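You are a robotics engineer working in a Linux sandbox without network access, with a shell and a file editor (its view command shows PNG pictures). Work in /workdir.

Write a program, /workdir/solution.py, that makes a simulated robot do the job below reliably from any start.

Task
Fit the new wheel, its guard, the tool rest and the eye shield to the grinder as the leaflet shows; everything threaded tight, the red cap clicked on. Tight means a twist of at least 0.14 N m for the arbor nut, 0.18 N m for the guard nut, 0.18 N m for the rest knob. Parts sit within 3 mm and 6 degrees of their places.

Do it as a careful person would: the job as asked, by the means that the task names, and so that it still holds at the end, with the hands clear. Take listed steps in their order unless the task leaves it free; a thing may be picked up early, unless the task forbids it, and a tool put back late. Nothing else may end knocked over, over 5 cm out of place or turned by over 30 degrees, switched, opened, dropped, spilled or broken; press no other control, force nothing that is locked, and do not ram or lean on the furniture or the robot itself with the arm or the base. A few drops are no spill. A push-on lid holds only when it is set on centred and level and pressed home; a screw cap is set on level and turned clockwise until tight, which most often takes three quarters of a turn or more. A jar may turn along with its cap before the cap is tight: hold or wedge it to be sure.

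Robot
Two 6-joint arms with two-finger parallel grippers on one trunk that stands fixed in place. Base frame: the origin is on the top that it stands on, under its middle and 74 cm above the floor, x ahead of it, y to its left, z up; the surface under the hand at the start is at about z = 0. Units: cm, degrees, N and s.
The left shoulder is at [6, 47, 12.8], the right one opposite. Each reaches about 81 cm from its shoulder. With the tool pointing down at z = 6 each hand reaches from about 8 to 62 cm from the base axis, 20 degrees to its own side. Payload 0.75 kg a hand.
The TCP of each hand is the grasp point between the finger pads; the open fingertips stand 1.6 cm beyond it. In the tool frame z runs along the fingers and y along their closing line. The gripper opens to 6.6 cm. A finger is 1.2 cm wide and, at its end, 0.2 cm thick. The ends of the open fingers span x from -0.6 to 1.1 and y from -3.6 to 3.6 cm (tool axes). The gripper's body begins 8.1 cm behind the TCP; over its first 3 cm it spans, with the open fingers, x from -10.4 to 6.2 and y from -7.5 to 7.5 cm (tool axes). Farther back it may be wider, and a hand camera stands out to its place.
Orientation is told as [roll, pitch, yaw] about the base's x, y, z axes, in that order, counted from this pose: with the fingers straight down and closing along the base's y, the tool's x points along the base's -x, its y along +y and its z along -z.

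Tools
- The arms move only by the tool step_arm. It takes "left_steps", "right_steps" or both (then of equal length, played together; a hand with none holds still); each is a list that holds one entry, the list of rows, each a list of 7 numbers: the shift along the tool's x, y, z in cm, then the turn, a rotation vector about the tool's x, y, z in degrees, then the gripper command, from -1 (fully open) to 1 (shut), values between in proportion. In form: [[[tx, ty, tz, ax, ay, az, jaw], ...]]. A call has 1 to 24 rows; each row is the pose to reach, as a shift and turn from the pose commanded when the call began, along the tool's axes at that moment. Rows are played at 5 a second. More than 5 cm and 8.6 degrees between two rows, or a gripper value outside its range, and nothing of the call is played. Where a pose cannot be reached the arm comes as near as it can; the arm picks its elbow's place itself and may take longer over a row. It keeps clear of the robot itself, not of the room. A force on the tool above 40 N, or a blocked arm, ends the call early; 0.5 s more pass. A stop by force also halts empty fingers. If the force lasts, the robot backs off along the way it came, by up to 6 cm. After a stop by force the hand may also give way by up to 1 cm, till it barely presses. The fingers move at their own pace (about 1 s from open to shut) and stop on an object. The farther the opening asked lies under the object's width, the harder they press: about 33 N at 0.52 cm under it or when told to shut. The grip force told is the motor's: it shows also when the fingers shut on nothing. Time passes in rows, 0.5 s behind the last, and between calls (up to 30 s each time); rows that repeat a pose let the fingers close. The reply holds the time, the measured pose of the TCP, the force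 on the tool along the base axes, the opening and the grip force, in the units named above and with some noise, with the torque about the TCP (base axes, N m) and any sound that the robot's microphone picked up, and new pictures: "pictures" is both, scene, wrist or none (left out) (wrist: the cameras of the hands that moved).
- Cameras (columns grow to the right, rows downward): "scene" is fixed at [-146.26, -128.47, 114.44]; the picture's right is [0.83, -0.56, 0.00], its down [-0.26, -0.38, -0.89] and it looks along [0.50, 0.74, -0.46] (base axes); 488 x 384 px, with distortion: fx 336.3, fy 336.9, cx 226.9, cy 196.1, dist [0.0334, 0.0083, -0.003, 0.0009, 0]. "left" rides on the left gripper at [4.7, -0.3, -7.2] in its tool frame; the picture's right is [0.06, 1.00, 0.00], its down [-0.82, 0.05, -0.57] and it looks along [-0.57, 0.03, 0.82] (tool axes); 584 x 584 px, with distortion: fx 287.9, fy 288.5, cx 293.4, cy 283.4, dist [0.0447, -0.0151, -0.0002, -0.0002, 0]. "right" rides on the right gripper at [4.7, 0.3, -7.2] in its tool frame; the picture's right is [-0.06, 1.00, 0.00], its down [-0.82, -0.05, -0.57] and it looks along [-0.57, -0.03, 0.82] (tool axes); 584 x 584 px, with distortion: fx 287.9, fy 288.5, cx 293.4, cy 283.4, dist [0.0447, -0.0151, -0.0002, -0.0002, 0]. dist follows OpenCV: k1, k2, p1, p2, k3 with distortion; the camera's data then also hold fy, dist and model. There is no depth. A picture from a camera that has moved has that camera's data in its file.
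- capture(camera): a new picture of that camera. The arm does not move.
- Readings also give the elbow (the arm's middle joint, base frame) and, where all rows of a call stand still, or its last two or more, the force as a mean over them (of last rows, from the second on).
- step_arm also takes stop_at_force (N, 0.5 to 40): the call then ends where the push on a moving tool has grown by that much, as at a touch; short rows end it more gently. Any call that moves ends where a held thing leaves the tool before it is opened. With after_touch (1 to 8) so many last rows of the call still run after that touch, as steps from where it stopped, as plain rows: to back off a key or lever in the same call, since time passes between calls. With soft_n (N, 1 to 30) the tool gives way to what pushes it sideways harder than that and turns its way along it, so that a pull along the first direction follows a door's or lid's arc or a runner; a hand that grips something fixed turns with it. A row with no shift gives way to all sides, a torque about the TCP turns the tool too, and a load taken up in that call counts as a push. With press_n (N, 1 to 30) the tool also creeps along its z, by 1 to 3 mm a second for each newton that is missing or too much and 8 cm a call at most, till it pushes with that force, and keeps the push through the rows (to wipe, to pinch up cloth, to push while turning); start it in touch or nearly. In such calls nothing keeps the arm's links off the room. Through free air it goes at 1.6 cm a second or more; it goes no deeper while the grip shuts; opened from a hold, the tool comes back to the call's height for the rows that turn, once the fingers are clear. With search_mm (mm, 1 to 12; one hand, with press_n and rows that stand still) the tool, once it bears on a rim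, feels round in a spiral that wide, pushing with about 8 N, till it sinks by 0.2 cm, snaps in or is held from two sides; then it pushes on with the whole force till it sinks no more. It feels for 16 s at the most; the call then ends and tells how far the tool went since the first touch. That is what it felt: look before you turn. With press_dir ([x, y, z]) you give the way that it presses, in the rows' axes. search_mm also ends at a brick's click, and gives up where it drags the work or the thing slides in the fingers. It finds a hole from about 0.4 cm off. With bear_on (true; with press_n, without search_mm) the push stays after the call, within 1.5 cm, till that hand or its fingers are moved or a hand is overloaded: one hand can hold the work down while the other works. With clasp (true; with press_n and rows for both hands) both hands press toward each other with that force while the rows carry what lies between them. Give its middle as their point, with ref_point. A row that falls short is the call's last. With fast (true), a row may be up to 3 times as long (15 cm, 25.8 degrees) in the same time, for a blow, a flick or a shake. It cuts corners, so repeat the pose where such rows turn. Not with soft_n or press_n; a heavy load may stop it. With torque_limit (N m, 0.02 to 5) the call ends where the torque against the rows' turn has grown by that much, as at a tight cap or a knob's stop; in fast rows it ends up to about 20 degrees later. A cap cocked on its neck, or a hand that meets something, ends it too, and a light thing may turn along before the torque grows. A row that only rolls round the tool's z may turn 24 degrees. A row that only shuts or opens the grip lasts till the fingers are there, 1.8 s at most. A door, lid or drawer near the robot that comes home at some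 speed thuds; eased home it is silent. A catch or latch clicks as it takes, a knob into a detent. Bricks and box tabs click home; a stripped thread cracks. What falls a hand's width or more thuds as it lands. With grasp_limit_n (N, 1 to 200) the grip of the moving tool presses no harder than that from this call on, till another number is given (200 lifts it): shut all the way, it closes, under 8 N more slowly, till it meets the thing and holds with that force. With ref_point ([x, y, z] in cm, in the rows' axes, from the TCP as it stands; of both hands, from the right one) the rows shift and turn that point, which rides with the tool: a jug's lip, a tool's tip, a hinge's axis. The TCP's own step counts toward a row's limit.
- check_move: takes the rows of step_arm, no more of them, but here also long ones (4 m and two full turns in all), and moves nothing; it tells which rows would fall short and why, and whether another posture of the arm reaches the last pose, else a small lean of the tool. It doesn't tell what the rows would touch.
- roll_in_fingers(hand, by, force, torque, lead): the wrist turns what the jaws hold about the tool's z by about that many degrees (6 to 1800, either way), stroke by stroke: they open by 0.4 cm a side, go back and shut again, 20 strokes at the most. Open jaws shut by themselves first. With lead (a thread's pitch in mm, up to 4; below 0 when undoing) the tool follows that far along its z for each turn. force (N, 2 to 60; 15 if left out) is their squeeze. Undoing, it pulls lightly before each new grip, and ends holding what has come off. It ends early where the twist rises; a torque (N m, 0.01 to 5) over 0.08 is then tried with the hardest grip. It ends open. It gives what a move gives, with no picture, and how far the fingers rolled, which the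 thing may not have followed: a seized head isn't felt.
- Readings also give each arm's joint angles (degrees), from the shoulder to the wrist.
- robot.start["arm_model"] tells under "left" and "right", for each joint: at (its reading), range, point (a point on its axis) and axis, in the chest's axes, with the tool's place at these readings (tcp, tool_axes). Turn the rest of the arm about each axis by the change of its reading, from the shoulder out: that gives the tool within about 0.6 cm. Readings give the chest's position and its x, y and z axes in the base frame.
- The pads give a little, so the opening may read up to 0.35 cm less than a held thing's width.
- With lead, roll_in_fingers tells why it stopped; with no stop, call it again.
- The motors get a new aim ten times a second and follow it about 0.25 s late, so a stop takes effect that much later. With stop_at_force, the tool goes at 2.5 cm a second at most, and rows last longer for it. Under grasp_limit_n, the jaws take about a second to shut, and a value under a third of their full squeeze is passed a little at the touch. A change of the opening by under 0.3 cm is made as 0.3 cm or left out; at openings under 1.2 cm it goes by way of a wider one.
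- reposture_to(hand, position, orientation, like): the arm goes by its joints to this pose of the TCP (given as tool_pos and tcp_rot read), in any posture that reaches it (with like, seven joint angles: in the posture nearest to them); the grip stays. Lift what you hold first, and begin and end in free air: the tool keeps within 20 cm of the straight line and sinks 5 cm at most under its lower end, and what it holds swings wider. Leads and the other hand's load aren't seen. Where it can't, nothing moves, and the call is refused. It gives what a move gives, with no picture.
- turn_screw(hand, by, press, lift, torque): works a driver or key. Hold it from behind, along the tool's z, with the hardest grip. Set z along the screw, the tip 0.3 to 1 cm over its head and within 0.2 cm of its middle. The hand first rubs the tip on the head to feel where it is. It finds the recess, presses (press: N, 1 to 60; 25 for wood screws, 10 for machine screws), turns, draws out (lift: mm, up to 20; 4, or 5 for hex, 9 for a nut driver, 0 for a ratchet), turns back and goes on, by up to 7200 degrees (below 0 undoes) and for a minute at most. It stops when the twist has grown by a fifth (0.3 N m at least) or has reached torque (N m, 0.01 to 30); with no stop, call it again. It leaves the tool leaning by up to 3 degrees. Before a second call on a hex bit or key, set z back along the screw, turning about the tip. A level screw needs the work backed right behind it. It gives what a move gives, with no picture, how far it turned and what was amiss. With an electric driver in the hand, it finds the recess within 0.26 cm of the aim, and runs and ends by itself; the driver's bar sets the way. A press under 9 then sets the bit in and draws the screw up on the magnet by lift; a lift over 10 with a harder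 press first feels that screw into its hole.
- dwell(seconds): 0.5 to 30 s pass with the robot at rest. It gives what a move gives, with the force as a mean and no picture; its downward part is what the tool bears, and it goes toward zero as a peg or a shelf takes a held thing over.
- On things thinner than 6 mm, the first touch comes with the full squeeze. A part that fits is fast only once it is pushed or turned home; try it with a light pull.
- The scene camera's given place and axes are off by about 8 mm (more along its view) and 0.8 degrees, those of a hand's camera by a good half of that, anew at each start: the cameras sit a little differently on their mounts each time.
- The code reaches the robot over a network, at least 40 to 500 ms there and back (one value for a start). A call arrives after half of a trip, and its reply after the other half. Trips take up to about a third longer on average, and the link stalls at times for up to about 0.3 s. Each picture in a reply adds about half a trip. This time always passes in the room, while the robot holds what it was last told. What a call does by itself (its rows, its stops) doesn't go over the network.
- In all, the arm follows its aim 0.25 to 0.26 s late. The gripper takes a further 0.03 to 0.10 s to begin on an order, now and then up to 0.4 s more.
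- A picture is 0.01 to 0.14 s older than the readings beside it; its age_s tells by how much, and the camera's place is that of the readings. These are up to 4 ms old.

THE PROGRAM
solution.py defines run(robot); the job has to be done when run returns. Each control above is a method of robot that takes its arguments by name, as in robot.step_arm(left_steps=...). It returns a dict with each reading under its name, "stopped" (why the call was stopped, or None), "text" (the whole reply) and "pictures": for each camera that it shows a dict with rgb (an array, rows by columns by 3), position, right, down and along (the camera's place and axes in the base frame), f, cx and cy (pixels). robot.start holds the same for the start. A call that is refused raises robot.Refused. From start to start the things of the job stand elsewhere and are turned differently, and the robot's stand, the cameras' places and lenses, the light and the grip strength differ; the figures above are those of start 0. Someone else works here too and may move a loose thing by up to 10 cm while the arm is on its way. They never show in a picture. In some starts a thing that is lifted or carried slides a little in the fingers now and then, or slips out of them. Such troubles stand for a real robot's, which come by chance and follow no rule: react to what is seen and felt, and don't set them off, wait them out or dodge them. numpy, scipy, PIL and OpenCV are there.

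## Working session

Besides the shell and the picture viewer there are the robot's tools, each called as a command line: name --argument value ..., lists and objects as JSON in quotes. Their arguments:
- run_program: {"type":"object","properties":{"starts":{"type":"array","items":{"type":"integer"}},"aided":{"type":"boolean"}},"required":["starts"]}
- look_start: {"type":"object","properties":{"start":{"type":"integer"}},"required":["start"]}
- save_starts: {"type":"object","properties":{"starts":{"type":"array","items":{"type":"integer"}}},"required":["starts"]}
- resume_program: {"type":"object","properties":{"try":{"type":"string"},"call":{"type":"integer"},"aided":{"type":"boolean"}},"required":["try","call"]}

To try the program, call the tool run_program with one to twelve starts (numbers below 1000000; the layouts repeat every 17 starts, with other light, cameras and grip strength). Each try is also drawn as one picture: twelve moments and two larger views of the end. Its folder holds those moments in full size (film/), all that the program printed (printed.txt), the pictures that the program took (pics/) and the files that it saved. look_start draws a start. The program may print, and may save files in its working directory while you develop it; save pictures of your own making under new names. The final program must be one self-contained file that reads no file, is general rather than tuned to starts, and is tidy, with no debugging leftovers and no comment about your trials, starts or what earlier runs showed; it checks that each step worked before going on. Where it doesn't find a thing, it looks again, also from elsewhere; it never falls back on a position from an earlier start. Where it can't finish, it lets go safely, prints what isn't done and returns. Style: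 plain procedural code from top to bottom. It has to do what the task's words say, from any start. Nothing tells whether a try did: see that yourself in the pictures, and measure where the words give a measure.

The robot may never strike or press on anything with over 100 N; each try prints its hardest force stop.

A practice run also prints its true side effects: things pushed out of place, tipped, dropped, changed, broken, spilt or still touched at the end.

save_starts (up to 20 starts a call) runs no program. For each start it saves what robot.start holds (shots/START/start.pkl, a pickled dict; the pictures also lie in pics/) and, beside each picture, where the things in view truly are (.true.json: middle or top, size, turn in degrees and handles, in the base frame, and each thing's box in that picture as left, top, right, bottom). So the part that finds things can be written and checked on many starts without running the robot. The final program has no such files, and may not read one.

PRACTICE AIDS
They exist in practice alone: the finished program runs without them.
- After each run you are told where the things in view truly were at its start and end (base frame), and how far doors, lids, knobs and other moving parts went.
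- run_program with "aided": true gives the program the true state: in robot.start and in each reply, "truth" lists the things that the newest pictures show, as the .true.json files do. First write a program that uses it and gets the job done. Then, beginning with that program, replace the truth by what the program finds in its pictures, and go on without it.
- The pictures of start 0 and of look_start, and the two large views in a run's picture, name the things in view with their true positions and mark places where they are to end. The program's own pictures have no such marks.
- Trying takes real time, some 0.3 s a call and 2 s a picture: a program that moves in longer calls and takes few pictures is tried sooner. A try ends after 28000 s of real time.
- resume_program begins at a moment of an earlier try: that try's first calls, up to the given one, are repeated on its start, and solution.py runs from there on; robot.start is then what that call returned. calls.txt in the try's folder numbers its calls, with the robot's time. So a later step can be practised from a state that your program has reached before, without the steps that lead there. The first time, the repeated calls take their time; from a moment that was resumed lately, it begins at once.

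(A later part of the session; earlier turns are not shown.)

save_starts --starts '[2040,2041,2042,2043,2044,2045,2046,2047,2048,2049,2050,2051,2052,2053,2054,2055,2056,2057,2058,2059]'

```text
shots/2040: start.pkl, pics/000_scene.true.json, pics/000_right.true.json, pics/000_left.true.json
shots/2041: start.pkl, pics/000_scene.true.json, pics/000_right.true.json, pics/000_left.true.json
shots/2042: start.pkl, pics/000_scene.true.json, pics/000_right.true.json, pics/000_left.true.json
shots/2043: start.pkl, pics/000_scene.true.json, pics/000_right.true.json, pics/000_left.true.json
shots/2044: start.pkl, pics/000_scene.true.json, pics/000_right.true.json, pics/000_left.true.json
shots/2045: start.pkl, pics/000_scene.true.json, pics/000_right.true.json, pics/000_left.true.json
shots/2046: start.pkl, pics/000_scene.true.json, pics/000_right.true.json, pics/000_left.true.json
shots/2047: start.pkl, pics/000_scene.true.json, pics/000_right.true.json, pics/000_left.true.json
shots/2048: start.pkl, pics/000_scene.true.json, pics/000_right.true.json, pics/000_left.true.json
shots/2049: start.pkl, pics/000_scene.true.json, pics/000_right.true.json, pics/000_left.true.json
shots/2050: start.pkl, pics/000_scene.true.json, pics/000_right.true.json, pics/000_left.true.json
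shots/2051: start.pkl, pics/000_scene.true.json, pics/000_right.true.json, pics/000_left.true.json
shots/2052: start.pkl, pics/000_scene.true.json, pics/000_right.true.json, pics/000_left.true.json
shots/2053: start.pkl, pics/000_scene.true.json, pics/000_right.true.json, pics/000_left.true.json
shots/2054: start.pkl, pics/000_scene.true.json, pics/000_right.true.json, pics/000_left.true.json
shots/2055: start.pkl, pics/000_scene.true.json, pics/000_right.true.json, pics/000_left.true.json
shots/2056: start.pkl, pics/000_scene.true.json, pics/000_right.true.json, pics/000_left.true.json
shots/2057: start.pkl, pics/000_scene.true.json, pics/000_right.true.json, pics/000_left.true.json
shots/2058: start.pkl, pics/000_scene.true.json, pics/000_right.true.json, pics/000_left.true.json
shots/2059: start.pkl, pics/000_scene.true.json, pics/000_right.true.json, pics/000_left.true.json
```

save_starts --starts '[2060,2061,2062,2063,2064,2065,2066,2067,2068,2069,2070,2071,2072,2073,2074,2075,2076,2077,2078,2079]'

```text
shots/2060: start.pkl, pics/000_scene.true.json, pics/000_right.true.json, pics/000_left.true.json
shots/2061: start.pkl, pics/000_scene.true.json, pics/000_right.true.json, pics/000_left.true.json
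shots/2062: start.pkl, pics/000_scene.true.json, pics/000_right.true.json, pics/000_left.true.json
shots/2063: start.pkl, pics/000_scene.true.json, pics/000_right.true.json, pics/000_left.true.json
shots/2064: start.pkl, pics/000_scene.true.json, pics/000_right.true.json, pics/000_left.true.json
shots/2065: start.pkl, pics/000_scene.true.json, pics/000_right.true.json, pics/000_left.true.json
shots/2066: start.pkl, pics/000_scene.true.json, pics/000_right.true.json, pics/000_left.true.json
shots/2067: start.pkl, pics/000_scene.true.json, pics/000_right.true.json, pics/000_left.true.json
shots/2068: start.pkl, pics/000_scene.true.json, pics/000_right.true.json, pics/000_left.true.json
shots/2069: start.pkl, pics/000_scene.true.json, pics/000_right.true.json, pics/000_left.true.json
shots/2070: start.pkl, pics/000_scene.true.json, pics/000_right.true.json, pics/000_left.true.json
shots/2071: start.pkl, pics/000_scene.true.json, pics/000_right.true.json, pics/000_left.true.json
shots/2072: start.pkl, pics/000_scene.true.json, pics/000_right.true.json, pics/000_left.true.json
shots/2073: start.pkl, pics/000_scene.true.json, pics/000_right.true.json, pics/000_left.true.json
shots/2074: start.pkl, pics/000_scene.true.json, pics/000_right.true.json, pics/000_left.true.json
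shots/2075: start.pkl, pics/000_scene.true.json, pics/000_right.true.json, pics/000_left.true.json
shots/2076: start.pkl, pics/000_scene.true.json, pics/000_right.true.json, pics/000_left.true.json
shots/2077: start.pkl, pics/000_scene.true.json, pics/000_right.true.json, pics/000_left.true.json
shots/2078: start.pkl, pics/000_scene.true.json, pics/000_right.true.json, pics/000_left.true.json
shots/2079: start.pkl, pics/000_scene.true.json, pics/000_right.true.json, pics/000_left.true.json
```

```bash
cd /workdir && python - <<'E'
import glob,cv2,numpy as np
ims=[]
for s in range(2000,2080):
    a=[cv2.resize(cv2.imread(f'shots/{s}/pics/000_{h}.png'),(98,98),interpolation=cv2.INTER_AREA) for h in ('left','right')]
    im=np.hstack(a); cv2.putText(im,str(s),(2,94),0,.4,(0,255,0),1); ims.append(im)
cv2.imwrite('/tmp/a.png',np.vstack([np.hstack(ims[k:k+8]) for k in range(0,80,8)]))
E
```

```text
(no output)
```

View /tmp/a.png

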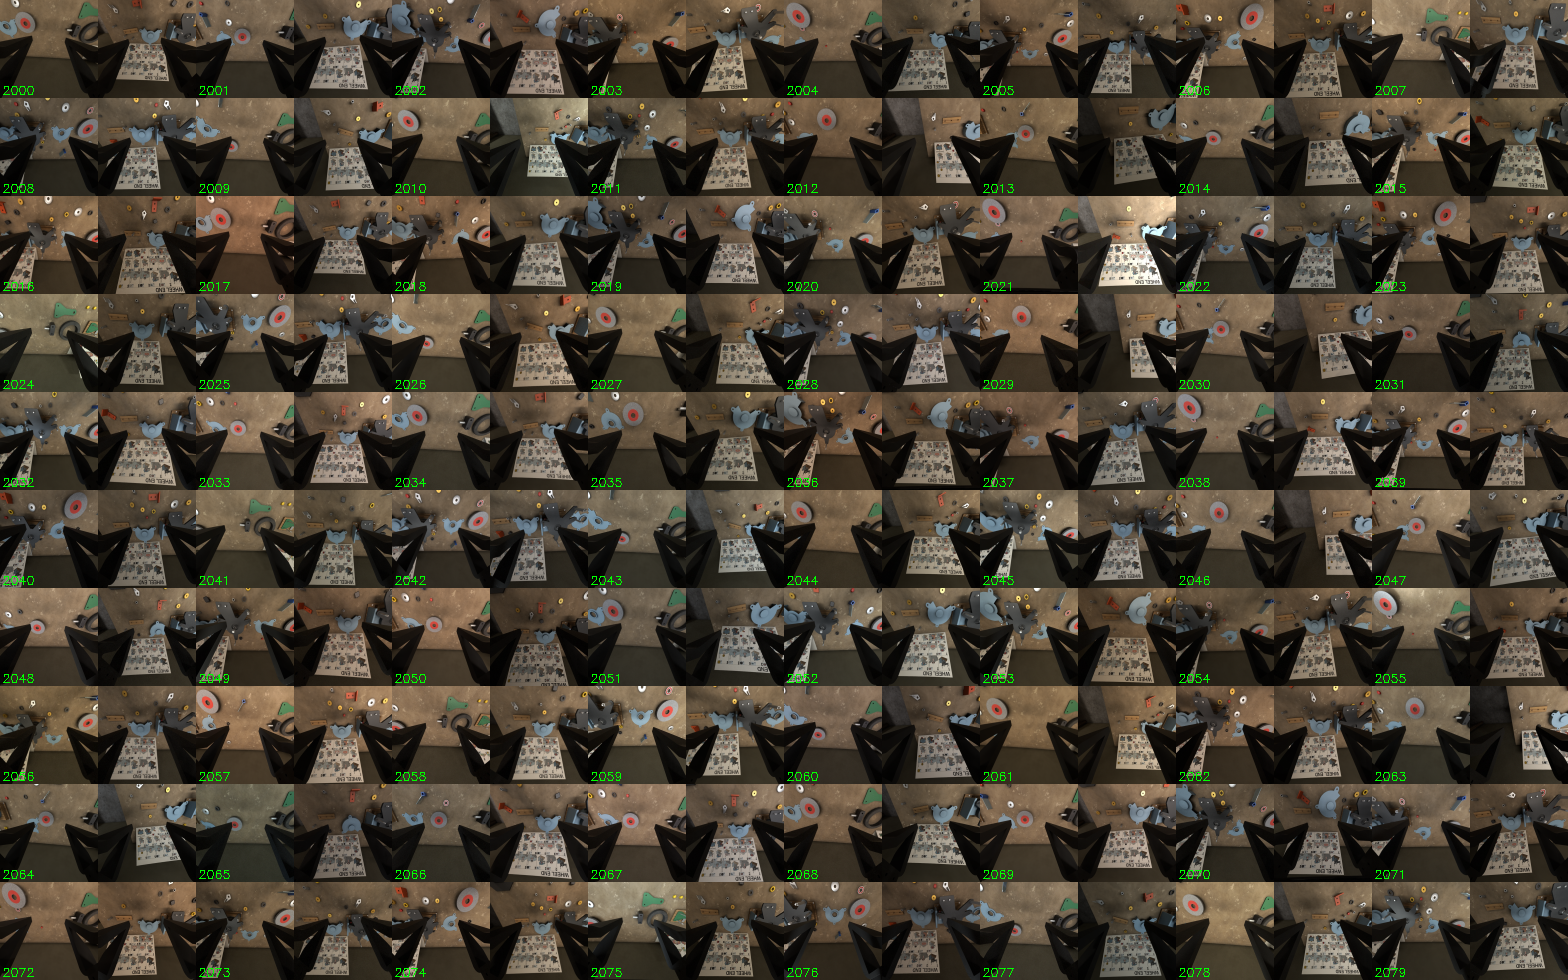

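```bash
cd /workdir; ls; ls src dev; cat dev/build.sh; cat /tmp/short.py; wc -l src/*; diff -r src /tmp/src_028
```

```text
__pycache__
dev
pics
runs
shots
solution.py
src
start0
dev:
align.pkl
audit.py
base0.py
build.sh
cal0.pkl
cal1.pkl
cal10.pkl
cal11.pkl
cal12.pkl
cal13.pkl
cal14.pkl
cal15.pkl
cal16.pkl
cal2.pkl
cal3.pkl
cal4.pkl
cal5.pkl
cal6.pkl
cal7.pkl
cal8.pkl
cal9.pkl
camu.py
data.py
dbg.py
detect_all.py
drop.py
drop2.py
e1.py
e2.py
e3.py
e4.py
e5.py
e6.py
ed.py
ev.py
f.py
final.py
fit_close.py
fit_finger.py
fit_grinder.py
fit_parts.py
gp.pkl
lag.py
lint.py
load.py
lp.pkl
m.py
mkstate.py
mont.py
nuts.py
o.sh
sfm.py
truth.pkl
v.py
x2.py
x_base.py
x_survey.py
z.py
zr.py

src:
s1_kin.py
s2a_solids.py
s2b_hand.py
s2c_models.py
s3_cam.py
s3b_fit.py
s4_cal.py
s5_find.py
s5b_fallen.py
s6_room.py
s6b_move.py
s7_plan.py
s7b_right.py
s8_survey.py
s9_handle.py
t1_job.py
#!/bin/sh
# usage: build.sh [extra files...]  -> solution.py
cd /workdir; cat src/[st]*.py "$@" > solution.py; python -m py_compile solution.py
del STEPS[1:]
   174 src/s1_kin.py
   139 src/s2a_solids.py
    23 src/s2b_hand.py
    78 src/s2c_models.py
    60 src/s3_cam.py
   151 src/s3b_fit.py
   138 src/s4_cal.py
   240 src/s5_find.py
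   130 src/s5b_fallen.py
   179 src/s6_room.py
   159 src/s6b_move.py
   215 src/s7_plan.py
    99 src/s7b_right.py
   136 src/s8_survey.py
   346 src/s9_handle.py
   279 src/t1_job.py
  2546 total
diff -r src/s5_find.py /tmp/src_028/s5_find.py
19,20c19
< BENCH_LOW, BENCH_HIGH, MAP_STEP, TINT_STEP = np.array([-6., -84.]), np.array([76., 62.]), .2, 2.
< # The table's tone in each hand's camera, and a map of how the light tints it from place to place.
---
> BENCH_LOW, BENCH_HIGH, MAP_STEP = np.array([-6., -84.]), np.array([76., 62.]), .2
29,35c28,29
< def tint_at(points):
<     """The light's tint at a two-dimensional array of points."""
<     return sample(table_tone['tint'], (points[..., :2] - BENCH_LOW) / TINT_STEP + 2)
< 
< 
< def likeness(view, colours, tints, tones):
<     """How much colours have one of the tones, and not the table's, from 0 to 1. Shining parts may not take on the light's tint."""
---
> def likeness(view, colours, tones):
>     """How much colours have one of the tones, and not the table's, from 0 to 1."""
37,38c31,32
<     apart = np.min([(((seen - np.float32(TONES[tone][:2])) / np.float32(TONES[tone][2:])) ** 2).sum(-1) for tone in tones for seen in (off, off - tints)], 0)
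<     return np.exp(-.25 * apart ** 2) * (1 - np.exp(-.25 * (((off - tints) / np.float32([.1, .05])) ** 2).sum(-1) ** 2))
---
>     apart = np.min([(((off - np.float32(TONES[tone][:2])) / np.float32(TONES[tone][2:])) ** 2).sum(-1) for tone in tones], 0)
>     return np.exp(-.25 * apart ** 2) * (1 - np.exp(-.25 * ((off / np.float32([.1, .05])) ** 2).sum(-1) ** 2))
69,82d62
<     table_tone['tint'] = np.zeros((1, 1, 2), np.float32)
< 
< 
< def learn_tint(views, masks, reach):
<     """Takes the middle tone within so many cells of each place as the light's tint there."""
<     grid, layers = level_grid(BENCH_LOW - 2 * TINT_STEP, BENCH_HIGH + 2 * TINT_STEP, TINT_STEP, 0.), []
<     for view, mask in zip(views, masks):
<         pixels = project(view, grid)
<         off = balance(sample(cv2.blur(view['rgb'], (3, 3)), pixels)) - table_tone[view['hand']]
<         bare = (sample(mask, pixels, cv2.INTER_NEAREST) > 0) & (np.abs(off - (-.15, 0.)) < (.37, .09)).all(-1)
<         layers.append(np.where((bare & (np.linalg.norm(grid - view['pose'][0], axis=-1) < 65))[..., None], off, np.nan))
<     cells = np.pad(np.ma.median(np.ma.masked_invalid(layers), 0).filled(np.nan), ((reach, reach), (reach, reach), (0, 0)), constant_values=np.nan)
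<     around = np.lib.stride_tricks.sliding_window_view(cells, (2 * reach + 1, 2 * reach + 1), (0, 1)).reshape(*grid.shape[:2], 2, -1)
<     table_tone['tint'] = np.nanmedian(np.pad(around, ((0, 0), (0, 0), (0, 0), (0, 3))), -1).astype(np.float32)
88c68
<     total, weight, tints = np.zeros(grid.shape[:2], np.float32), np.zeros(grid.shape[:2], np.float32), tint_at(grid)
---
>     total, weight = np.zeros(grid.shape[:2], np.float32), np.zeros(grid.shape[:2], np.float32)
98c78
<             total[window][seen] += near * likeness(view, sample(view['rgb'], pixels)[seen], tints[window][seen], tones)
---
>             total[window][seen] += near * likeness(view, sample(view['rgb'], pixels)[seen], tones)
200c180
<             shares.append(likeness(view, sample(view['rgb'], pixels[None]), tint_at(points[None]), LOOKS[kind][0])[0])
---
>             shares.append(likeness(view, sample(view['rgb'], pixels[None])[0], LOOKS[kind][0]))
229c209
<     for group, reach in ((WIDE, 6), (tuple(LOOKS)[5:], 3)):
---
>     for group in (WIDE, tuple(LOOKS)[5:]):
231d210
<         learn_tint(views, masks, reach)
```

```bash
cd /workdir; sh dev/build.sh dev/dbg.py; wc -l solution.py; cat dev/dbg.py | head -80; cat dev/final.py
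```

```text
2596 solution.py


import pickle,time,os
np.set_printoptions(precision=2,suppress=True,linewidth=200)
OUT=open('out.txt','w'); CALLS=[]; T0=time.time()
def say(*a): print(len(CALLS),*a,file=OUT,flush=True)
class Spy:
    def __init__(s,r): s.r=r; s.start=r.start; s.Refused=r.Refused; s.last=r.start
    def __getattr__(s,n):
        f=getattr(s.r,n)
        def g(**k):
            r=f(**k); CALLS.append((n,{a:b for a,b in k.items() if not a.endswith('_steps')},[h for h in HANDS if h+'_steps' in k],{h:arms[h]['command'] for h in HANDS},{a:b for a,b in r.items() if a not in('pictures','text')}))
            if 'time' in r and n!='capture': s.last=r
            odd={a:r[a] for a in r if not a.startswith(('left_','right_','chest')) and 'joints allow' not in a and a not in('text','truth','pictures','time','stops so far') and r[a] is not None}
            if odd and n!='capture': say('  !',n,odd.get('stopped') or odd)
            return r
        return g
def dump(name='state'):
    strip=lambda T:[(('GRINDER' if m is GRINDER else 'LEAFLET' if m is LEAFLET else 'OTHER_JOB' if m is OTHER_JOB else 'LEAFLET_FOOT'),p) for m,p in T[3:7]]
    pickle.dump(dict(cal=calibration,scene={**scene,'fixed':strip(scene['fixed'])},arms=arms,tone=table_tone,n=len(CALLS)),open(name+'.pkl','wb'))
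def restore(f):
    d=pickle.load(open(f,'rb')); calibration.update(d['cal']); table_tone.update(d['tone']); [arms[h].update(d['arms'][h]) for h in HANDS]; scene.update(d['scene']); scene['fixed']=ROBOT+[(globals()[n],p) for n,p in d['scene']['fixed']]
def savecalls(): pickle.dump(CALLS,open('calls.pkl','wb'))
def shot(name,view,T,others=(),k=1.5):
    im=cv2.resize(view['rgb'][...,::-1],None,fx=k,fy=k,interpolation=cv2.INTER_CUBIC); im=(255*(im/255.)**.75).astype(np.uint8)
    for t,col in T:
        for p in (project(view,visible_edges(view,t,[x for u,_ in T if u is not t for x in u]+list(others))[0])+.5)*k-.5: cv2.circle(im,(int(p[0]*16),int(p[1]*16)),8,col,-1,cv2.LINE_AA,4)
    cv2.imwrite(name+'.jpg',im[::-1,::-1],[1,88])
def keepviews(name,views,**k): pickle.dump(dict(views=views,**k),open(name+'.pkl','wb'))
NAME={'guard back':'guard back','shaft collar':'collar','wheel flange':'flange','wheel bush':'bush','new grinding wheel':'wheel','guard sleeve':'sleeve','guard hood':'hood','tool rest':'tool rest','spark guard':'spark guard','eye shield':'eye shield','arbor nut':'arbor nut','guard nut':'guard nut','peg board':'peg board','post cap':'cap','rest knob':'knob','motor bearing':'bearing','wheel block':'block'}
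def pp(pose,rel=None):
    if rel is not None: return f"{pose[0]-rel[0]} rot {vec_of(pose[1]@rel[1].T).round(1)}"
    return f"{pose[0]} l{lean_of(pose):.1f} y{yaw_of(pose):.0f}"
def truth(kind,near=None):
    T=[t for t in (CALLS[-1][4].get('truth') or []) if NAME.get(t['name'])==kind]
    if near is not None: T=sorted(T,key=lambda t:norm(np.array(t['centre'])-near))[:1]
    return 'true '+' '.join(f"{t['centre'][:2]} z{t['foot_top_z'][0]} y{t['yaw']:.0f} t{t['tilt']}" for t in T)
def forces(h):
    r=[c[4] for c in CALLS if 'time' in c[4] and h+'_wrist_force' in c[4]][-1]; return f"F {np.array(r[h+'_wrist_force'])} T {np.array(r[h+'_ft_torque'])} w {r[h+'_gripper_width']} g {r[h+'_finger_force']}"
def shots(name,views,hand,thing=None):
    thing=thing or (SHAPES[arms[hand]['part']['kind']],held_pose(hand))
    keepviews(f'{name}{len(CALLS):03d}',views,pose=thing[1],arms=arms,cal=calibration,fitted=scene['fitted'],grinder=scene['grinder'],kind=[k for k in SHAPES if SHAPES[k] is thing[0]][0])

def started(robot):
    W=list(WANTED); [W.remove(p['kind']) for p in scene['loose'] if p['kind'] in W]; say('missing',W,round(time.time()-T0))
    dump()
def finished(i): say('STEP',i,STEPS[i][0],round(time.time()-T0)); dump(f'after{i}'); savecalls()
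def searched(kind,spot,views,found,expected):
    say('search',kind,spot,len(views),[(round(float(s),2),pp(p)) for s,p in found[:3]],truth(kind,found[0][1][0] if found else spot))
    keepviews(f'search{len(CALLS):03d}',views,kind=kind,spot=spot,found=found[:3],expected=expected,truth=[t for c in CALLS[-6:] for t in c[4].get('truth') or [] if NAME.get(t['name'])==kind]); dump(f'scene{len(CALLS):03d}')
import glob,re
s=''.join(open(f).read() for f in sorted(glob.glob('/workdir/src/[st]*.py')))
s=''.join(l for l in s.splitlines(True) if not l.rstrip().endswith('# DBG'))
s=re.sub(r'    reply = (play\(.*\))\n    return reply\n',r'    return \1\n',s)
s=re.sub(r'    pose, agreement = (fit_at_grinder\(.*\))\n    return pose, agreement\n',r'    return \1\n',s)
s=re.sub(r'\n+(# -{20,})',r'\n\n\n\1',s)
s=re.sub(r'\n{4,}','\n\n\n',s)
s=re.sub(r'([^\n])\n(def |@)',lambda m:m.group(0) if m.group(1)==')' and 0 else m.group(0),s)
open('/workdir/solution.py','w').write(s.rstrip()+'\n')
```

run_program --starts '[1100,2021,2010,2007,2024,2055,2075,2059,2063,2065,2022,2017]'

```text
start 1100: the program ran to its end; ended at 2135 s after 697 calls; force stops 1, the hardest at 54 N; side effects: none; picture: runs/034_start1100/film.png
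truly, at the start (base frame, cm): motor bearing middle [3.1, 31.0, 0.6], turned -67.0 degrees; guard back middle [42.2, 27.9, 0.7], turned 94.0 degrees; shaft collar middle [18.7, 35.3, 0.5], turned 80.0 degrees; wheel flange middle [29.0, 34.4, 0.4], turned 139.0 degrees; wheel flange middle [4.8, 13.1, 0.4], turned 156.0 degrees; new grinding wheel middle [38.3, 44.3, 3.8], turned -78.0 degrees; guard sleeve middle [40.9, -39.3, 2.3], turned 7.0 degrees; guard sleeve middle [43.0, -29.8, 2.3], turned -74.0 degrees; guard hood middle [34.2, -15.2, 3.1], turned -100.0 degrees; tool rest middle [17.3, 0.7, 2.6], turned -3.0 degrees; spark guard middle [8.8, 4.4, 2.1], turned -145.0 degrees; eye shield middle [27.6, 20.0, 2.4], turned 55.0 degrees; arbor nut middle [46.5, 12.8, 0.6], turned 157.0 degrees; guard nut middle [22.0, -13.3, 0.8], turned 146.0 degrees; guard nut middle [26.0, -33.1, 0.8], turned 52.0 degrees; guard nut middle [31.5, -46.9, 0.8], turned -73.0 degrees
truly, at the end (base frame, cm): guard back middle [37.2, 3.1, 13.2], turned -90.0 degrees; new grinding wheel middle [35.2, 3.0, 15.5], turned -42.0 degrees; guard sleeve middle [31.9, -4.3, 15.0], turned 56.0 degrees; guard sleeve middle [31.9, 10.4, 15.0], turned -113.0 degrees; guard hood middle [37.2, 3.0, 15.9], turned -90.0 degrees; tool rest middle [26.7, -1.0, 15.1], turned -88.0 degrees; spark guard middle [28.2, 8.5, 14.6], turned -90.0 degrees; eye shield middle [25.2, 7.3, 15.7], turned -90.0 degrees; guard nut middle [31.9, 10.3, 18.4], turned -133.0 degrees; guard nut middle [31.9, -4.3, 18.4], turned 78.0 degrees; rest knob middle [25.9, -2.4, 14.5], turned -128.0 degrees; post cap middle [27.5, 9.2, 18.8], turned -61.0 degrees; wheel block middle [38.3, 44.3, 1.5], turned -78.0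 degrees; peg board middle [31.8, -34.5, 1.4], turned -90.0 degrees; wheel end leaflet middle [59.0, -29.5, 13.3], turned -87.0 degrees; swivel head middle [35.0, 74.4, 3.3], turned -90.0 degrees
All parts are fitted.

start 2021: the program ran to its end; ended at 2194 s after 712 calls; force stops 0; side effects: none; picture: runs/034_start2021/film.png
truly, at the start (base frame, cm): motor bearing middle [35.7, 25.2, 0.6], turned 110.0 degrees; guard back middle [52.6, 18.9, 0.7], turned -158.0 degrees; shaft collar middle [22.1, -13.6, 0.5], turned 162.0 degrees; wheel bush middle [34.5, 12.1, 0.8], turned 178.0 degrees; new grinding wheel middle [28.1, 27.3, 3.8], turned -92.0 degrees; guard sleeve middle [36.6, -49.1, 2.3], turned -153.0 degrees; guard sleeve middle [44.8, -35.2, 2.3], turned -93.0 degrees; guard hood middle [44.1, -20.4, 3.1], turned -90.0 degrees; tool rest middle [46.8, -46.9, 2.6], turned 66.0 degrees; spark guard middle [16.1, -8.4, 2.1], turned 104.0 degrees; eye shield middle [3.5, 19.5, 2.4], turned -94.0 degrees; guard nut middle [28.5, -37.3, 0.8], turned 20.0 degrees; post cap middle [51.3, 41.8, 0.7], turned 123.0 degrees; peg board middle [36.8, -39.5, 1.4], turned -90.0 degrees; wheel block middle [28.1, 27.3, 1.5], turned -92.0 degrees; wheel end leaflet middle [64.2, -36.6, 13.3], turned -89.0 degrees
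truly, at the end (base frame, cm): guard back middle [42.2, -2.1, 13.2], turned -90.0 degrees; new grinding wheel middle [40.2, -1.9, 15.5], turned -22.0 degrees; guard sleeve middle [36.9, 5.4, 15.0], turned 139.0 degrees; guard sleeve middle [48.4, -1.9, 15.0], turned -153.0 degrees; guard hood middle [42.1, -2.0, 15.9], turned -90.0 degrees; tool rest middle [31.6, -6.0, 15.1], turned -90.0 degrees; spark guard middle [33.2, 3.5, 14.6], turned -90.0 degrees; eye shield middle [30.1, 2.3, 15.7], turned -91.0 degrees; guard nut middle [36.9, -9.3, 18.4], turned -89.0 degrees; guard nut middle [36.9, 5.4, 18.4], turned 108.0 degrees; post cap middle [32.5, 4.2, 18.8], turned 62.0 degrees; peg board middle [36.8, -39.5, 1.4], turned -90.0 degrees; wheel block middle [28.1, 27.3, 1.5], turned -92.0 degrees; swivel head middle [40.0, 69.5, 3.3], turned -90.0 degrees
All parts are fitted.

start 2010: the program ran to its end; ended at 2072 s after 681 calls; force stops 0; side effects: none; picture: runs/034_start2010/film.png
truly, at the start (base frame, cm): motor bearing middle [15.1, -3.0, 0.6], turned 95.0 degrees; guard back middle [55.5, 17.5, 0.7], turned -82.0 degrees; shaft collar middle [27.2, -19.0, 0.5], turned 71.0 degrees; wheel flange middle [37.2, 8.8, 0.4], turned 42.0 degrees; wheel flange middle [29.3, 5.2, 0.4], turned -18.0 degrees; new grinding wheel middle [33.4, 25.6, 3.8], turned -57.0 degrees; guard sleeve middle [32.5, -17.2, 2.3], turned 92.0 degrees; guard sleeve middle [39.8, -50.4, 2.3], turned 16.0 degrees; guard sleeve middle [35.7, -22.1, 2.3], turned -134.0 degrees; guard hood middle [45.7, -23.5, 3.1], turned -90.0 degrees; tool rest middle [25.9, -27.6, 2.6], turned 23.0 degrees; spark guard middle [28.9, -11.7, 2.1], turned -118.0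 degrees; eye shield middle [8.2, 26.7, 2.4], turned 125.0 degrees; arbor nut middle [20.7, 19.1, 0.6], turned -70.0 degrees; guard nut middle [15.5, -33.7, 0.8], turned 103.0 degrees; guard nut middle [47.1, -35.4, 0.8], turned -138.0 degrees
truly, at the end (base frame, cm): guard back middle [42.1, -2.0, 13.2], turned -90.0 degrees; wheel flange middle [40.3, -2.0, 16.7], turned 27.0 degrees; new grinding wheel middle [40.4, -2.1, 15.5], turned 135.0 degrees; guard sleeve middle [36.9, 5.4, 15.0], turned 52.0 degrees; guard hood middle [42.2, -2.0, 15.9], turned -90.0 degrees; tool rest middle [31.7, -6.0, 15.1], turned -88.0 degrees; spark guard middle [33.2, 3.5, 14.6], turned -90.0 degrees; eye shield middle [30.1, 2.3, 15.7], turned -90.0 degrees; guard nut middle [36.9, 5.4, 18.4], turned 93.0 degrees; guard nut middle [36.9, -9.3, 18.4], turned 85.0 degrees; post cap middle [32.5, 4.2, 18.8], turned -41.0 degrees; peg board middle [36.8, -39.5, 1.4], turned -90.0 degrees; wheel block middle [33.4, 25.6, 1.5], turned -57.0 degrees; swivel head middle [40.0, 69.5, 3.3], turned -90.0 degrees
All parts are fitted.

start 2007: the program ran to its end; ended at 2215 s after 654 calls; force stops 0; side effects: none; picture: runs/034_start2007/film.png
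truly, at the start (base frame, cm): guard back middle [54.8, -9.1, 0.7], turned 126.0 degrees; wheel flange middle [32.1, 3.6, 0.4], turned 97.0 degrees; wheel flange middle [34.3, 15.5, 0.4], turned -145.0 degrees; new grinding wheel middle [49.3, 13.2, 3.8], turned -113.0 degrees; guard sleeve middle [43.5, -71.1, 2.3], turned -9.0 degrees; guard sleeve middle [28.2, -45.9, 2.3], turned 173.0 degrees; guard hood middle [45.7, -43.5, 3.1], turned -90.0 degrees; tool rest middle [8.0, -33.1, 2.6], turned -176.0 degrees; spark guard middle [29.9, -62.3, 2.1], turned 146.0 degrees; eye shield middle [17.7, -12.7, 2.4], turned -26.0 degrees; arbor nut middle [25.2, -32.6, 0.6], turned -69.0 degrees; guard nut middle [32.9, -43.2, 0.8], turned -89.0 degrees; swivel head middle [40.0, 49.4, 3.3], turned -90.0 degrees; fork side middle [28.3, 59.7, 0.4], turned -90.0 degrees; peg board middle [36.8, -59.5, 1.4], turned -90.0 degrees; wheel end leaflet middle [64.9, -49.7, 13.3], turned -90.0 degrees
truly, at the end (base frame, cm): guard back middle [42.2, -22.1, 13.2], turned -90.0 degrees; wheel flange middle [40.2, -22.0, 16.7], turned 154.0 degrees; new grinding wheel middle [40.2, -22.1, 15.5], turned -100.0 degrees; guard sleeve middle [36.9, -14.6, 15.0], turned 37.0 degrees; guard sleeve middle [36.9, -29.4, 15.0], turned -97.0 degrees; guard hood middle [42.1, -22.0, 15.9], turned -90.0 degrees; tool rest middle [31.6, -26.0, 15.1], turned -92.0 degrees; spark guard middle [33.3, -16.5, 14.6], turned -90.0 degrees; eye shield middle [30.2, -17.7, 15.7], turned -90.0 degrees; guard nut middle [36.9, -14.7, 18.4], turned -9.0 degrees; guard nut middle [48.4, -22.0, 18.4], turned 50.0 degrees; guard nut middle [36.9, -29.3, 18.4], turned 169.0 degrees; rest knob middle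 [30.9, -27.4, 14.5], turned 9.0 degrees; post cap middle [32.5, -15.8, 18.8], turned 103.0 degrees; swivel head middle [40.0, 49.4, 3.3], turned -90.0 degrees; fork side middle [28.3, 59.7, 0.4], turned -90.0 degrees
All parts are fitted.

start 2024: the program ran to its end; ended at 2212 s after 646 calls; force stops 0; side effects: none; picture: runs/034_start2024/film.png
truly, at the start (base frame, cm): guard back middle [54.8, -9.0, 0.7], turned 126.0 degrees; shaft collar middle [37.8, -7.0, 0.5], turned -57.0 degrees; wheel flange middle [34.3, 15.6, 0.4], turned -145.0 degrees; wheel bush middle [23.3, -20.7, 0.8], turned 78.0 degrees; new grinding wheel middle [49.3, 13.2, 3.8], turned -113.0 degrees; guard sleeve middle [43.5, -71.1, 2.3], turned -9.0 degrees; guard sleeve middle [28.2, -45.9, 2.3], turned 173.0 degrees; guard hood middle [45.7, -43.5, 3.1], turned -90.0 degrees; tool rest middle [8.0, -33.1, 2.6], turned -176.0 degrees; spark guard middle [29.9, -62.3, 2.1], turned 146.0 degrees; eye shield middle [17.7, -12.7, 2.4], turned -26.0 degrees; arbor nut middle [25.2, -32.6, 0.6], turned -69.0 degrees; guard nut middle [32.9, -43.2, 0.8], turned -89.0 degrees; swivel head middle [40.0, 49.5, 3.3], turned -90.0 degrees; fork side middle [28.3, 59.7, 0.4], turned -90.0 degrees; peg board middle [36.8, -59.5, 1.4], turned -90.0 degrees
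truly, at the end (base frame, cm): guard back middle [42.2, -22.0, 13.2], turned -90.0 degrees; wheel flange middle [40.3, -21.9, 16.7], turned 171.0 degrees; new grinding wheel middle [40.3, -22.0, 15.5], turned -86.0 degrees; guard sleeve middle [36.9, -14.7, 15.0], turned 29.0 degrees; guard sleeve middle [36.9, -29.3, 15.0], turned -106.0 degrees; guard hood middle [42.1, -22.0, 15.9], turned -90.0 degrees; tool rest middle [31.7, -26.0, 15.1], turned -92.0 degrees; spark guard middle [33.2, -16.4, 14.6], turned -89.0 degrees; eye shield middle [30.1, -17.7, 15.7], turned -91.0 degrees; guard nut middle [36.9, -14.6, 18.4], turned -17.0 degrees; guard nut middle [48.4, -22.0, 18.4], turned 57.0 degrees; guard nut middle [36.9, -29.3, 18.4], turned 179.0 degrees; post cap middle [32.5, -15.8, 18.8], turned 103.0 degrees; swivel head middle [40.0, 49.5, 3.3], turned -90.0 degrees; fork side middle [28.3, 59.7, 0.4], turned -90.0 degrees; peg board middle [36.8, -59.5, 1.4], turned -90.0 degrees
All parts are fitted.

start 2055: the program ran to its end; ended at 2090 s after 664 calls; force stops 1, the hardest at 40 N; side effects: none; picture: runs/034_start2055/film.png
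truly, at the start (base frame, cm): motor bearing middle [35.7, 25.2, 0.6], turned 110.0 degrees; guard back middle [52.6, 18.9, 0.7], turned -158.0 degrees; shaft collar middle [22.1, -13.6, 0.5], turned 162.0 degrees; wheel bush middle [34.5, 12.1, 0.8], turned 178.0 degrees; new grinding wheel middle [28.1, 27.3, 3.8], turned -92.0 degrees; guard sleeve middle [20.8, -7.3, 2.3], turned 105.0 degrees; guard sleeve middle [36.6, -49.1, 2.3], turned -153.0 degrees; guard sleeve middle [44.8, -35.2, 2.3], turned -93.0 degrees; guard hood middle [44.1, -20.4, 3.1], turned -90.0 degrees; tool rest middle [46.8, -46.9, 2.6], turned 66.0 degrees; spark guard middle [16.1, -8.4, 2.1], turned 104.0 degrees; eye shield middle [3.5, 19.5, 2.4], turned -94.0 degrees; guard nut middle [28.5, -37.3, 0.8], turned 20.0 degrees; rest knob middle [26.8, -5.5, 1.3], turned -19.0 degrees; post cap middle [51.3, 41.8, 0.7], turned 123.0 degrees; peg board middle [36.8, -39.5, 1.4], turned -90.0 degrees
truly, at the end (base frame, cm): guard back middle [42.2, -2.0, 13.2], turned -90.0 degrees; new grinding wheel middle [40.3, -2.1, 15.5], turned -21.0 degrees; guard sleeve middle [36.9, 5.4, 15.0], turned 141.0 degrees; guard sleeve middle [48.4, -1.9, 15.0], turned -142.0 degrees; guard hood middle [42.1, -2.0, 15.9], turned -90.0 degrees; tool rest middle [31.6, -6.0, 15.1], turned -90.0 degrees; spark guard middle [33.2, 3.5, 14.6], turned -91.0 degrees; eye shield middle [30.1, 2.3, 15.7], turned -90.0 degrees; guard nut middle [36.9, -9.3, 18.4], turned -81.0 degrees; guard nut middle [36.9, 5.4, 18.4], turned 101.0 degrees; post cap middle [32.5, 4.2, 18.8], turned 62.0 degrees; peg board middle [36.8, -39.5, 1.4], turned -90.0 degrees; wheel block middle [28.1, 27.4, 1.5], turned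 -92.0 degrees; swivel head middle [40.0, 69.5, 3.3], turned -90.0 degrees
All parts are fitted.

start 2075: the program ran to its end; ended at 2260 s after 651 calls; force stops 0; side effects: none; picture: runs/034_start2075/film.png
truly, at the start (base frame, cm): guard back middle [54.8, -9.0, 0.7], turned 126.0 degrees; wheel flange middle [32.1, 3.6, 0.4], turned 97.0 degrees; wheel flange middle [34.3, 15.6, 0.4], turned -145.0 degrees; wheel bush middle [23.3, -20.7, 0.8], turned 78.0 degrees; new grinding wheel middle [49.3, 13.2, 3.8], turned -113.0 degrees; guard sleeve middle [43.5, -71.1, 2.3], turned -9.0 degrees; guard sleeve middle [20.7, -56.3, 2.3], turned -179.0 degrees; guard sleeve middle [28.2, -45.9, 2.3], turned 173.0 degrees; guard hood middle [45.7, -43.5, 3.1], turned -90.0 degrees; spark guard middle [29.9, -62.3, 2.1], turned 146.0 degrees; eye shield middle [17.7, -12.7, 2.4], turned -26.0 degrees; arbor nut middle [25.2, -32.6, 0.6], turned -69.0 degrees; guard nut middle [32.9, -43.2, 0.8], turned -89.0 degrees; guard nut middle [12.4, -64.0, 0.8], turned 16.0 degrees; rest knob middle [20.9, -38.5, 1.3], turned 129.0 degrees; swivel head middle [40.0, 49.5, 3.3], turned -90.0 degrees
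truly, at the end (base frame, cm): guard back middle [42.2, -22.1, 13.2], turned -90.0 degrees; wheel flange middle [40.3, -21.9, 16.7], turned 179.0 degrees; new grinding wheel middle [40.3, -22.0, 15.5], turned -28.0 degrees; guard sleeve middle [36.8, -14.6, 15.0], turned 36.0 degrees; guard sleeve middle [36.9, -29.3, 15.0], turned -107.0 degrees; guard hood middle [42.1, -22.0, 15.9], turned -90.0 degrees; tool rest middle [31.7, -26.0, 15.1], turned -93.0 degrees; spark guard middle [33.3, -16.4, 14.6], turned -90.0 degrees; eye shield middle [30.2, -17.7, 15.7], turned -90.0 degrees; guard nut middle [36.9, -14.6, 18.4], turned -3.0 degrees; guard nut middle [48.4, -22.0, 18.4], turned 40.0 degrees; guard nut middle [36.9, -29.3, 18.4], turned -178.0 degrees; rest knob middle [30.9, -27.4, 14.5], turned 5.0 degrees; post cap middle [32.5, -15.8, 18.8], turned 103.0 degrees; swivel head middle [40.0, 49.5, 3.3], turned -90.0 degrees; fork side middle [28.3, 59.7, 0.4], turned -90.0 degrees
All parts are fitted.

start 2059: the program ran to its end; ended at 1988 s after 640 calls; force stops 0; side effects: none; picture: runs/034_start2059/film.png
truly, at the start (base frame, cm): motor bearing middle [22.1, 38.1, 0.6], turned 21.0 degrees; guard back middle [38.2, 23.5, 0.7], turned -90.0 degrees; wheel flange middle [46.1, 50.4, 0.4], turned 73.0 degrees; wheel flange middle [20.8, 23.0, 0.4], turned -117.0 degrees; wheel bush middle [44.4, 7.9, 0.8], turned 132.0 degrees; new grinding wheel middle [32.1, 39.4, 3.8], turned -79.0 degrees; guard sleeve middle [29.9, -26.6, 2.3], turned -136.0 degrees; guard hood middle [36.7, -15.2, 3.1], turned -92.0 degrees; tool rest middle [41.5, -41.2, 2.6], turned -93.0 degrees; spark guard middle [20.6, 0.9, 2.1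], turned -15.0 degrees; eye shield middle [56.4, 27.2, 2.4], turned 17.0 degrees; arbor nut middle [50.6, 6.0, 0.6], turned -43.0 degrees; guard nut middle [25.1, -6.0, 0.8], turned 72.0 degrees; guard nut middle [16.8, -15.8, 0.8], turned 23.0 degrees; rest knob middle [41.6, -31.7, 1.3], turned 7.0 degrees; post cap middle [20.0, -5.1, 0.7], turned 11.0 degrees
truly, at the end (base frame, cm): guard back middle [37.1, 3.1, 13.2], turned -90.0 degrees; wheel flange middle [35.3, 3.0, 16.7], turned -11.0 degrees; new grinding wheel middle [35.2, 3.0, 15.5], turned -32.0 degrees; guard sleeve middle [31.9, -4.3, 15.0], turned 23.0 degrees; guard sleeve middle [31.8, 10.4, 15.0], turned 122.0 degrees; guard hood middle [37.2, 3.0, 15.9], turned -90.0 degrees; tool rest middle [26.7, -1.0, 15.1], turned -88.0 degrees; spark guard middle [28.2, 8.5, 14.6], turned -91.0 degrees; eye shield middle [25.1, 7.3, 15.7], turned -91.0 degrees; guard nut middle [31.9, 10.4, 18.4], turned 128.0 degrees; guard nut middle [31.9, -4.3, 18.4], turned 102.0 degrees; guard nut middle [43.4, 3.0, 18.4], turned 147.0 degrees; post cap middle [27.5, 9.2, 18.8], turned -26.0 degrees; wheel block middle [32.1, 39.4, 1.5], turned -79.0 degrees; peg board middle [31.8, -34.5, 1.4], turned -90.0 degrees; swivel head middle [35.0, 74.5, 3.3], turned -90.0 degrees
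All parts are fitted.

start 2063: the program ran to its end; ended at 2177 s after 642 calls; force stops 0; side effects: none; picture: runs/034_start2063/film.png
truly, at the start (base frame, cm): motor bearing middle [24.1, 5.9, 0.6], turned -21.0 degrees; guard back middle [47.3, 20.2, 0.7], turned 163.0 degrees; wheel flange middle [8.2, 8.5, 0.4], turned -135.0 degrees; wheel flange middle [33.0, 14.4, 0.4], turned 178.0 degrees; new grinding wheel middle [30.1, 41.5, 3.8], turned -105.0 degrees; guard sleeve middle [36.4, -46.0, 2.3], turned 84.0 degrees; guard hood middle [40.2, -17.6, 3.1], turned -89.0 degrees; tool rest middle [19.7, -17.3, 2.6], turned 131.0 degrees; spark guard middle [29.0, -46.4, 2.1], turned 114.0 degrees; eye shield middle [0.4, 19.6, 2.4], turned -55.0 degrees; arbor nut middle [18.0, 4.8, 0.6], turned -107.0 degrees; guard nut middle [27.2, 12.4, 0.8], turned 78.0 degrees; guard nut middle [49.6, 0.0, 0.8], turned -19.0 degrees; rest knob middle [44.8, -31.7, 1.3], turned -131.0 degrees; post cap middle [22.2, 18.7, 0.7], turned 154.0 degrees; wheel block middle [30.1, 41.5, 1.5], turned -105.0 degrees
truly, at the end (base frame, cm): guard back middle [37.2, 3.0, 13.2], turned -90.0 degrees; new grinding wheel middle [35.2, 3.0, 15.5], turned -71.0 degrees; guard sleeve middle [31.8, 10.4, 15.0], turned 73.0 degrees; guard sleeve middle [31.9, -4.3, 15.0], turned -143.0 degrees; guard hood middle [37.2, 3.0, 15.9], turned -90.0 degrees; tool rest middle [26.6, -1.0, 15.1], turned -89.0 degrees; spark guard middle [28.2, 8.5, 14.6], turned -90.0 degrees; eye shield middle [25.2, 7.3, 15.7], turned -90.0 degrees; guard nut middle [31.9, -4.3, 18.4], turned -180.0 degrees; guard nut middle [31.9, 10.3, 18.4], turned 150.0 degrees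; rest knob middle [25.9, -2.4, 14.5], turned -39.0 degrees; post cap middle [27.5, 9.2, 18.8], turned 167.0 degrees; wheel block middle [30.1, 41.5, 1.5], turned -105.0 degrees; peg board middle [31.8, -34.5, 1.4], turned -90.0 degrees; swivel head middle [35.0, 74.4, 3.3], turned -90.0 degrees
All parts are fitted.

start 2065: the program ran to its end; ended at 2177 s after 705 calls; force stops 0; side effects: none; picture: runs/034_start2065/film.png
truly, at the start (base frame, cm): guard back middle [52.5, 13.2, 0.7], turned -1.0 degrees; wheel flange middle [36.3, 15.8, 0.4], turned -177.0 degrees; new grinding wheel middle [45.2, 37.2, 3.8], turned -112.0 degrees; guard sleeve middle [23.3, -36.4, 2.3], turned -104.0 degrees; guard sleeve middle [42.9, -50.3, 2.3], turned 55.0 degrees; guard sleeve middle [45.2, -45.9, 2.3], turned -48.0 degrees; guard hood middle [43.0, -21.7, 3.1], turned 99.0 degrees; tool rest middle [26.0, -20.0, 2.6], turned -3.0 degrees; spark guard middle [17.9, -36.0, 2.1], turned 172.0 degrees; eye shield middle [19.6, 7.1, 2.4], turned -167.0 degrees; arbor nut middle [34.1, 25.4, 0.6], turned -33.0 degrees; guard nut middle [22.1, -4.2, 0.8], turned -69.0 degrees; guard nut middle [27.4, -7.8, 0.8], turned 74.0 degrees; rest knob middle [49.3, -39.5, 1.3], turned -35.0 degrees; peg board middle [36.8, -39.5, 1.4], turned -90.0 degrees; wheel block middle [45.2, 37.2, 1.5], turned -112.0 degrees
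truly, at the end (base frame, cm): guard back middle [42.1, -1.9, 13.2], turned -90.0 degrees; new grinding wheel middle [40.3, -2.1, 15.5], turned 75.0 degrees; guard sleeve middle [36.9, 5.4, 15.0], turned 47.0 degrees; guard sleeve middle [48.4, -2.0, 15.0], turned 116.0 degrees; guard hood middle [42.1, -2.0, 15.9], turned -90.0 degrees; tool rest middle [31.7, -6.0, 15.1], turned -88.0 degrees; spark guard middle [33.2, 3.5, 14.6], turned -90.0 degrees; eye shield middle [30.1, 2.3, 15.7], turned -90.0 degrees; guard nut middle [36.9, 5.4, 18.4], turned -46.0 degrees; guard nut middle [48.4, -2.0, 18.4], turned -140.0 degrees; guard nut middle [36.9, -9.3, 18.4], turned 53.0 degrees; rest knob middle [30.9, -7.4, 14.5], turned 56.0 degrees; post cap middle [32.5, 4.2, 18.8], turned -128.0 degrees; peg board middle [36.8, -39.5, 1.4], turned -90.0 degrees; swivel head middle [40.0, 69.5, 3.3], turned -90.0 degrees
All parts are fitted.

start 2022: the program ran to its end; ended at 2488 s after 719 calls; force stops 0; side effects: none; picture: runs/034_start2022/film.png
truly, at the start (base frame, cm): guard back middle [56.2, 12.7, 0.7], turned -88.0 degrees; shaft collar middle [28.3, -11.3, 0.5], turned 50.0 degrees; wheel flange middle [55.2, 29.0, 0.4], turned -58.0 degrees; wheel flange middle [26.7, 39.1, 0.4], turned -97.0 degrees; new grinding wheel middle [36.2, 35.2, 3.8], turned -85.0 degrees; guard sleeve middle [48.1, -9.4, 2.3], turned 84.0 degrees; guard sleeve middle [36.3, -47.1, 2.3], turned -40.0 degrees; guard sleeve middle [18.2, -33.1, 2.3], turned -78.0 degrees; guard hood middle [45.2, -21.8, 3.1], turned -89.0 degrees; tool rest middle [6.7, -28.6, 2.6], turned 5.0 degrees; spark guard middle [25.8, -3.6, 2.1], turned -82.0 degrees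; eye shield middle [21.6, 30.6, 2.4], turned -41.0 degrees; arbor nut middle [28.4, 19.3, 0.6], turned -65.0 degrees; guard nut middle [23.5, -29.0, 0.8], turned -111.0 degrees; guard nut middle [31.2, 7.4, 0.8], turned 50.0 degrees; guard nut middle [33.6, -23.5, 0.8], turned 14.0 degrees
truly, at the end (base frame, cm): guard back middle [42.1, -2.1, 13.2], turned -90.0 degrees; wheel flange middle [40.3, -2.0, 16.7], turned -37.0 degrees; new grinding wheel middle [40.3, -2.1, 15.5], turned -85.0 degrees; guard sleeve middle [36.9, -9.3, 15.0], turned 47.0 degrees; guard sleeve middle [36.9, 5.3, 15.0], turned 48.0 degrees; guard hood middle [42.1, -2.0, 15.9], turned -90.0 degrees; tool rest middle [31.7, -6.0, 15.1], turned -89.0 degrees; spark guard middle [33.2, 3.5, 14.6], turned -90.0 degrees; eye shield middle [30.1, 2.3, 15.7], turned -91.0 degrees; guard nut middle [48.4, -2.0, 18.4], turned -137.0 degrees; guard nut middle [36.9, -9.3, 18.4], turned 168.0 degrees; guard nut middle [36.9, 5.4, 18.4], turned 20.0 degrees; rest knob middle [30.9, -7.4, 14.5], turned 35.0 degrees; post cap middle [32.5, 4.2, 18.8], turned 76.0 degrees; wheel block middle [36.2, 35.2, 1.5], turned -85.0 degrees; peg board middle [36.8, -39.5, 1.4], turned -90.0 degrees
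All parts are fitted.

start 2017: the program ran to its end; ended at 2262 s after 738 calls; force stops 0; side effects: none; picture: runs/034_start2017/film.png
truly, at the start (base frame, cm): motor bearing middle [9.9, -14.7, 0.6], turned 80.0 degrees; guard back middle [39.3, 15.7, 0.7], turned -83.0 degrees; wheel flange middle [23.1, 26.1, 0.4], turned -36.0 degrees; new grinding wheel middle [33.2, 31.6, 3.8], turned -124.0 degrees; guard sleeve middle [33.3, -55.7, 2.3], turned 42.0 degrees; guard sleeve middle [40.8, -49.6, 2.3], turned -80.0 degrees; guard sleeve middle [43.0, -43.7, 2.3], turned -37.0 degrees; guard hood middle [40.7, -28.5, 3.1], turned -90.0 degrees; tool rest middle [20.9, -37.4, 2.6], turned -81.0 degrees; spark guard middle [23.4, -52.4, 2.1], turned 165.0 degrees; eye shield middle [-0.3, 12.7, 2.4], turned -121.0 degrees; arbor nut middle [20.7, -5.7, 0.6], turned -8.0 degrees; guard nut middle [32.7, 3.0, 0.8], turned 92.0 degrees; rest knob middle [20.3, -15.9, 1.3], turned -75.0 degrees; post cap middle [20.2, 34.2, 0.7], turned 85.0 degrees; wheel block middle [33.2, 31.6, 1.5], turned -124.0 degrees
truly, at the end (base frame, cm): guard back middle [37.2, -7.0, 13.2], turned -90.0 degrees; new grinding wheel middle [35.3, -7.1, 15.5], turned -161.0 degrees; guard sleeve middle [31.8, 0.3, 15.0], turned 102.0 degrees; guard sleeve middle [31.9, -14.3, 15.0], turned -21.0 degrees; guard sleeve middle [43.4, -6.9, 15.0], turned 34.0 degrees; guard hood middle [37.1, -7.1, 15.9], turned -90.0 degrees; tool rest middle [26.7, -11.0, 15.1], turned -93.0 degrees; spark guard middle [28.2, -1.5, 14.6], turned -90.0 degrees; eye shield middle [25.1, -2.7, 15.7], turned -90.0 degrees; guard nut middle [31.9, 0.4, 18.4], turned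 134.0 degrees; guard nut middle [43.4, -7.0, 18.4], turned 26.0 degrees; guard nut middle [31.9, -14.3, 18.4], turned -154.0 degrees; rest knob middle [25.9, -12.4, 14.5], turned 6.0 degrees; post cap middle [27.5, -0.8, 18.8], turned -82.0 degrees; peg board middle [37.0, -44.7, 1.4], turned -79.0 degrees; wheel block middle [33.2, 31.5, 1.5], turned -124.0 degrees
All parts are fitted.
```

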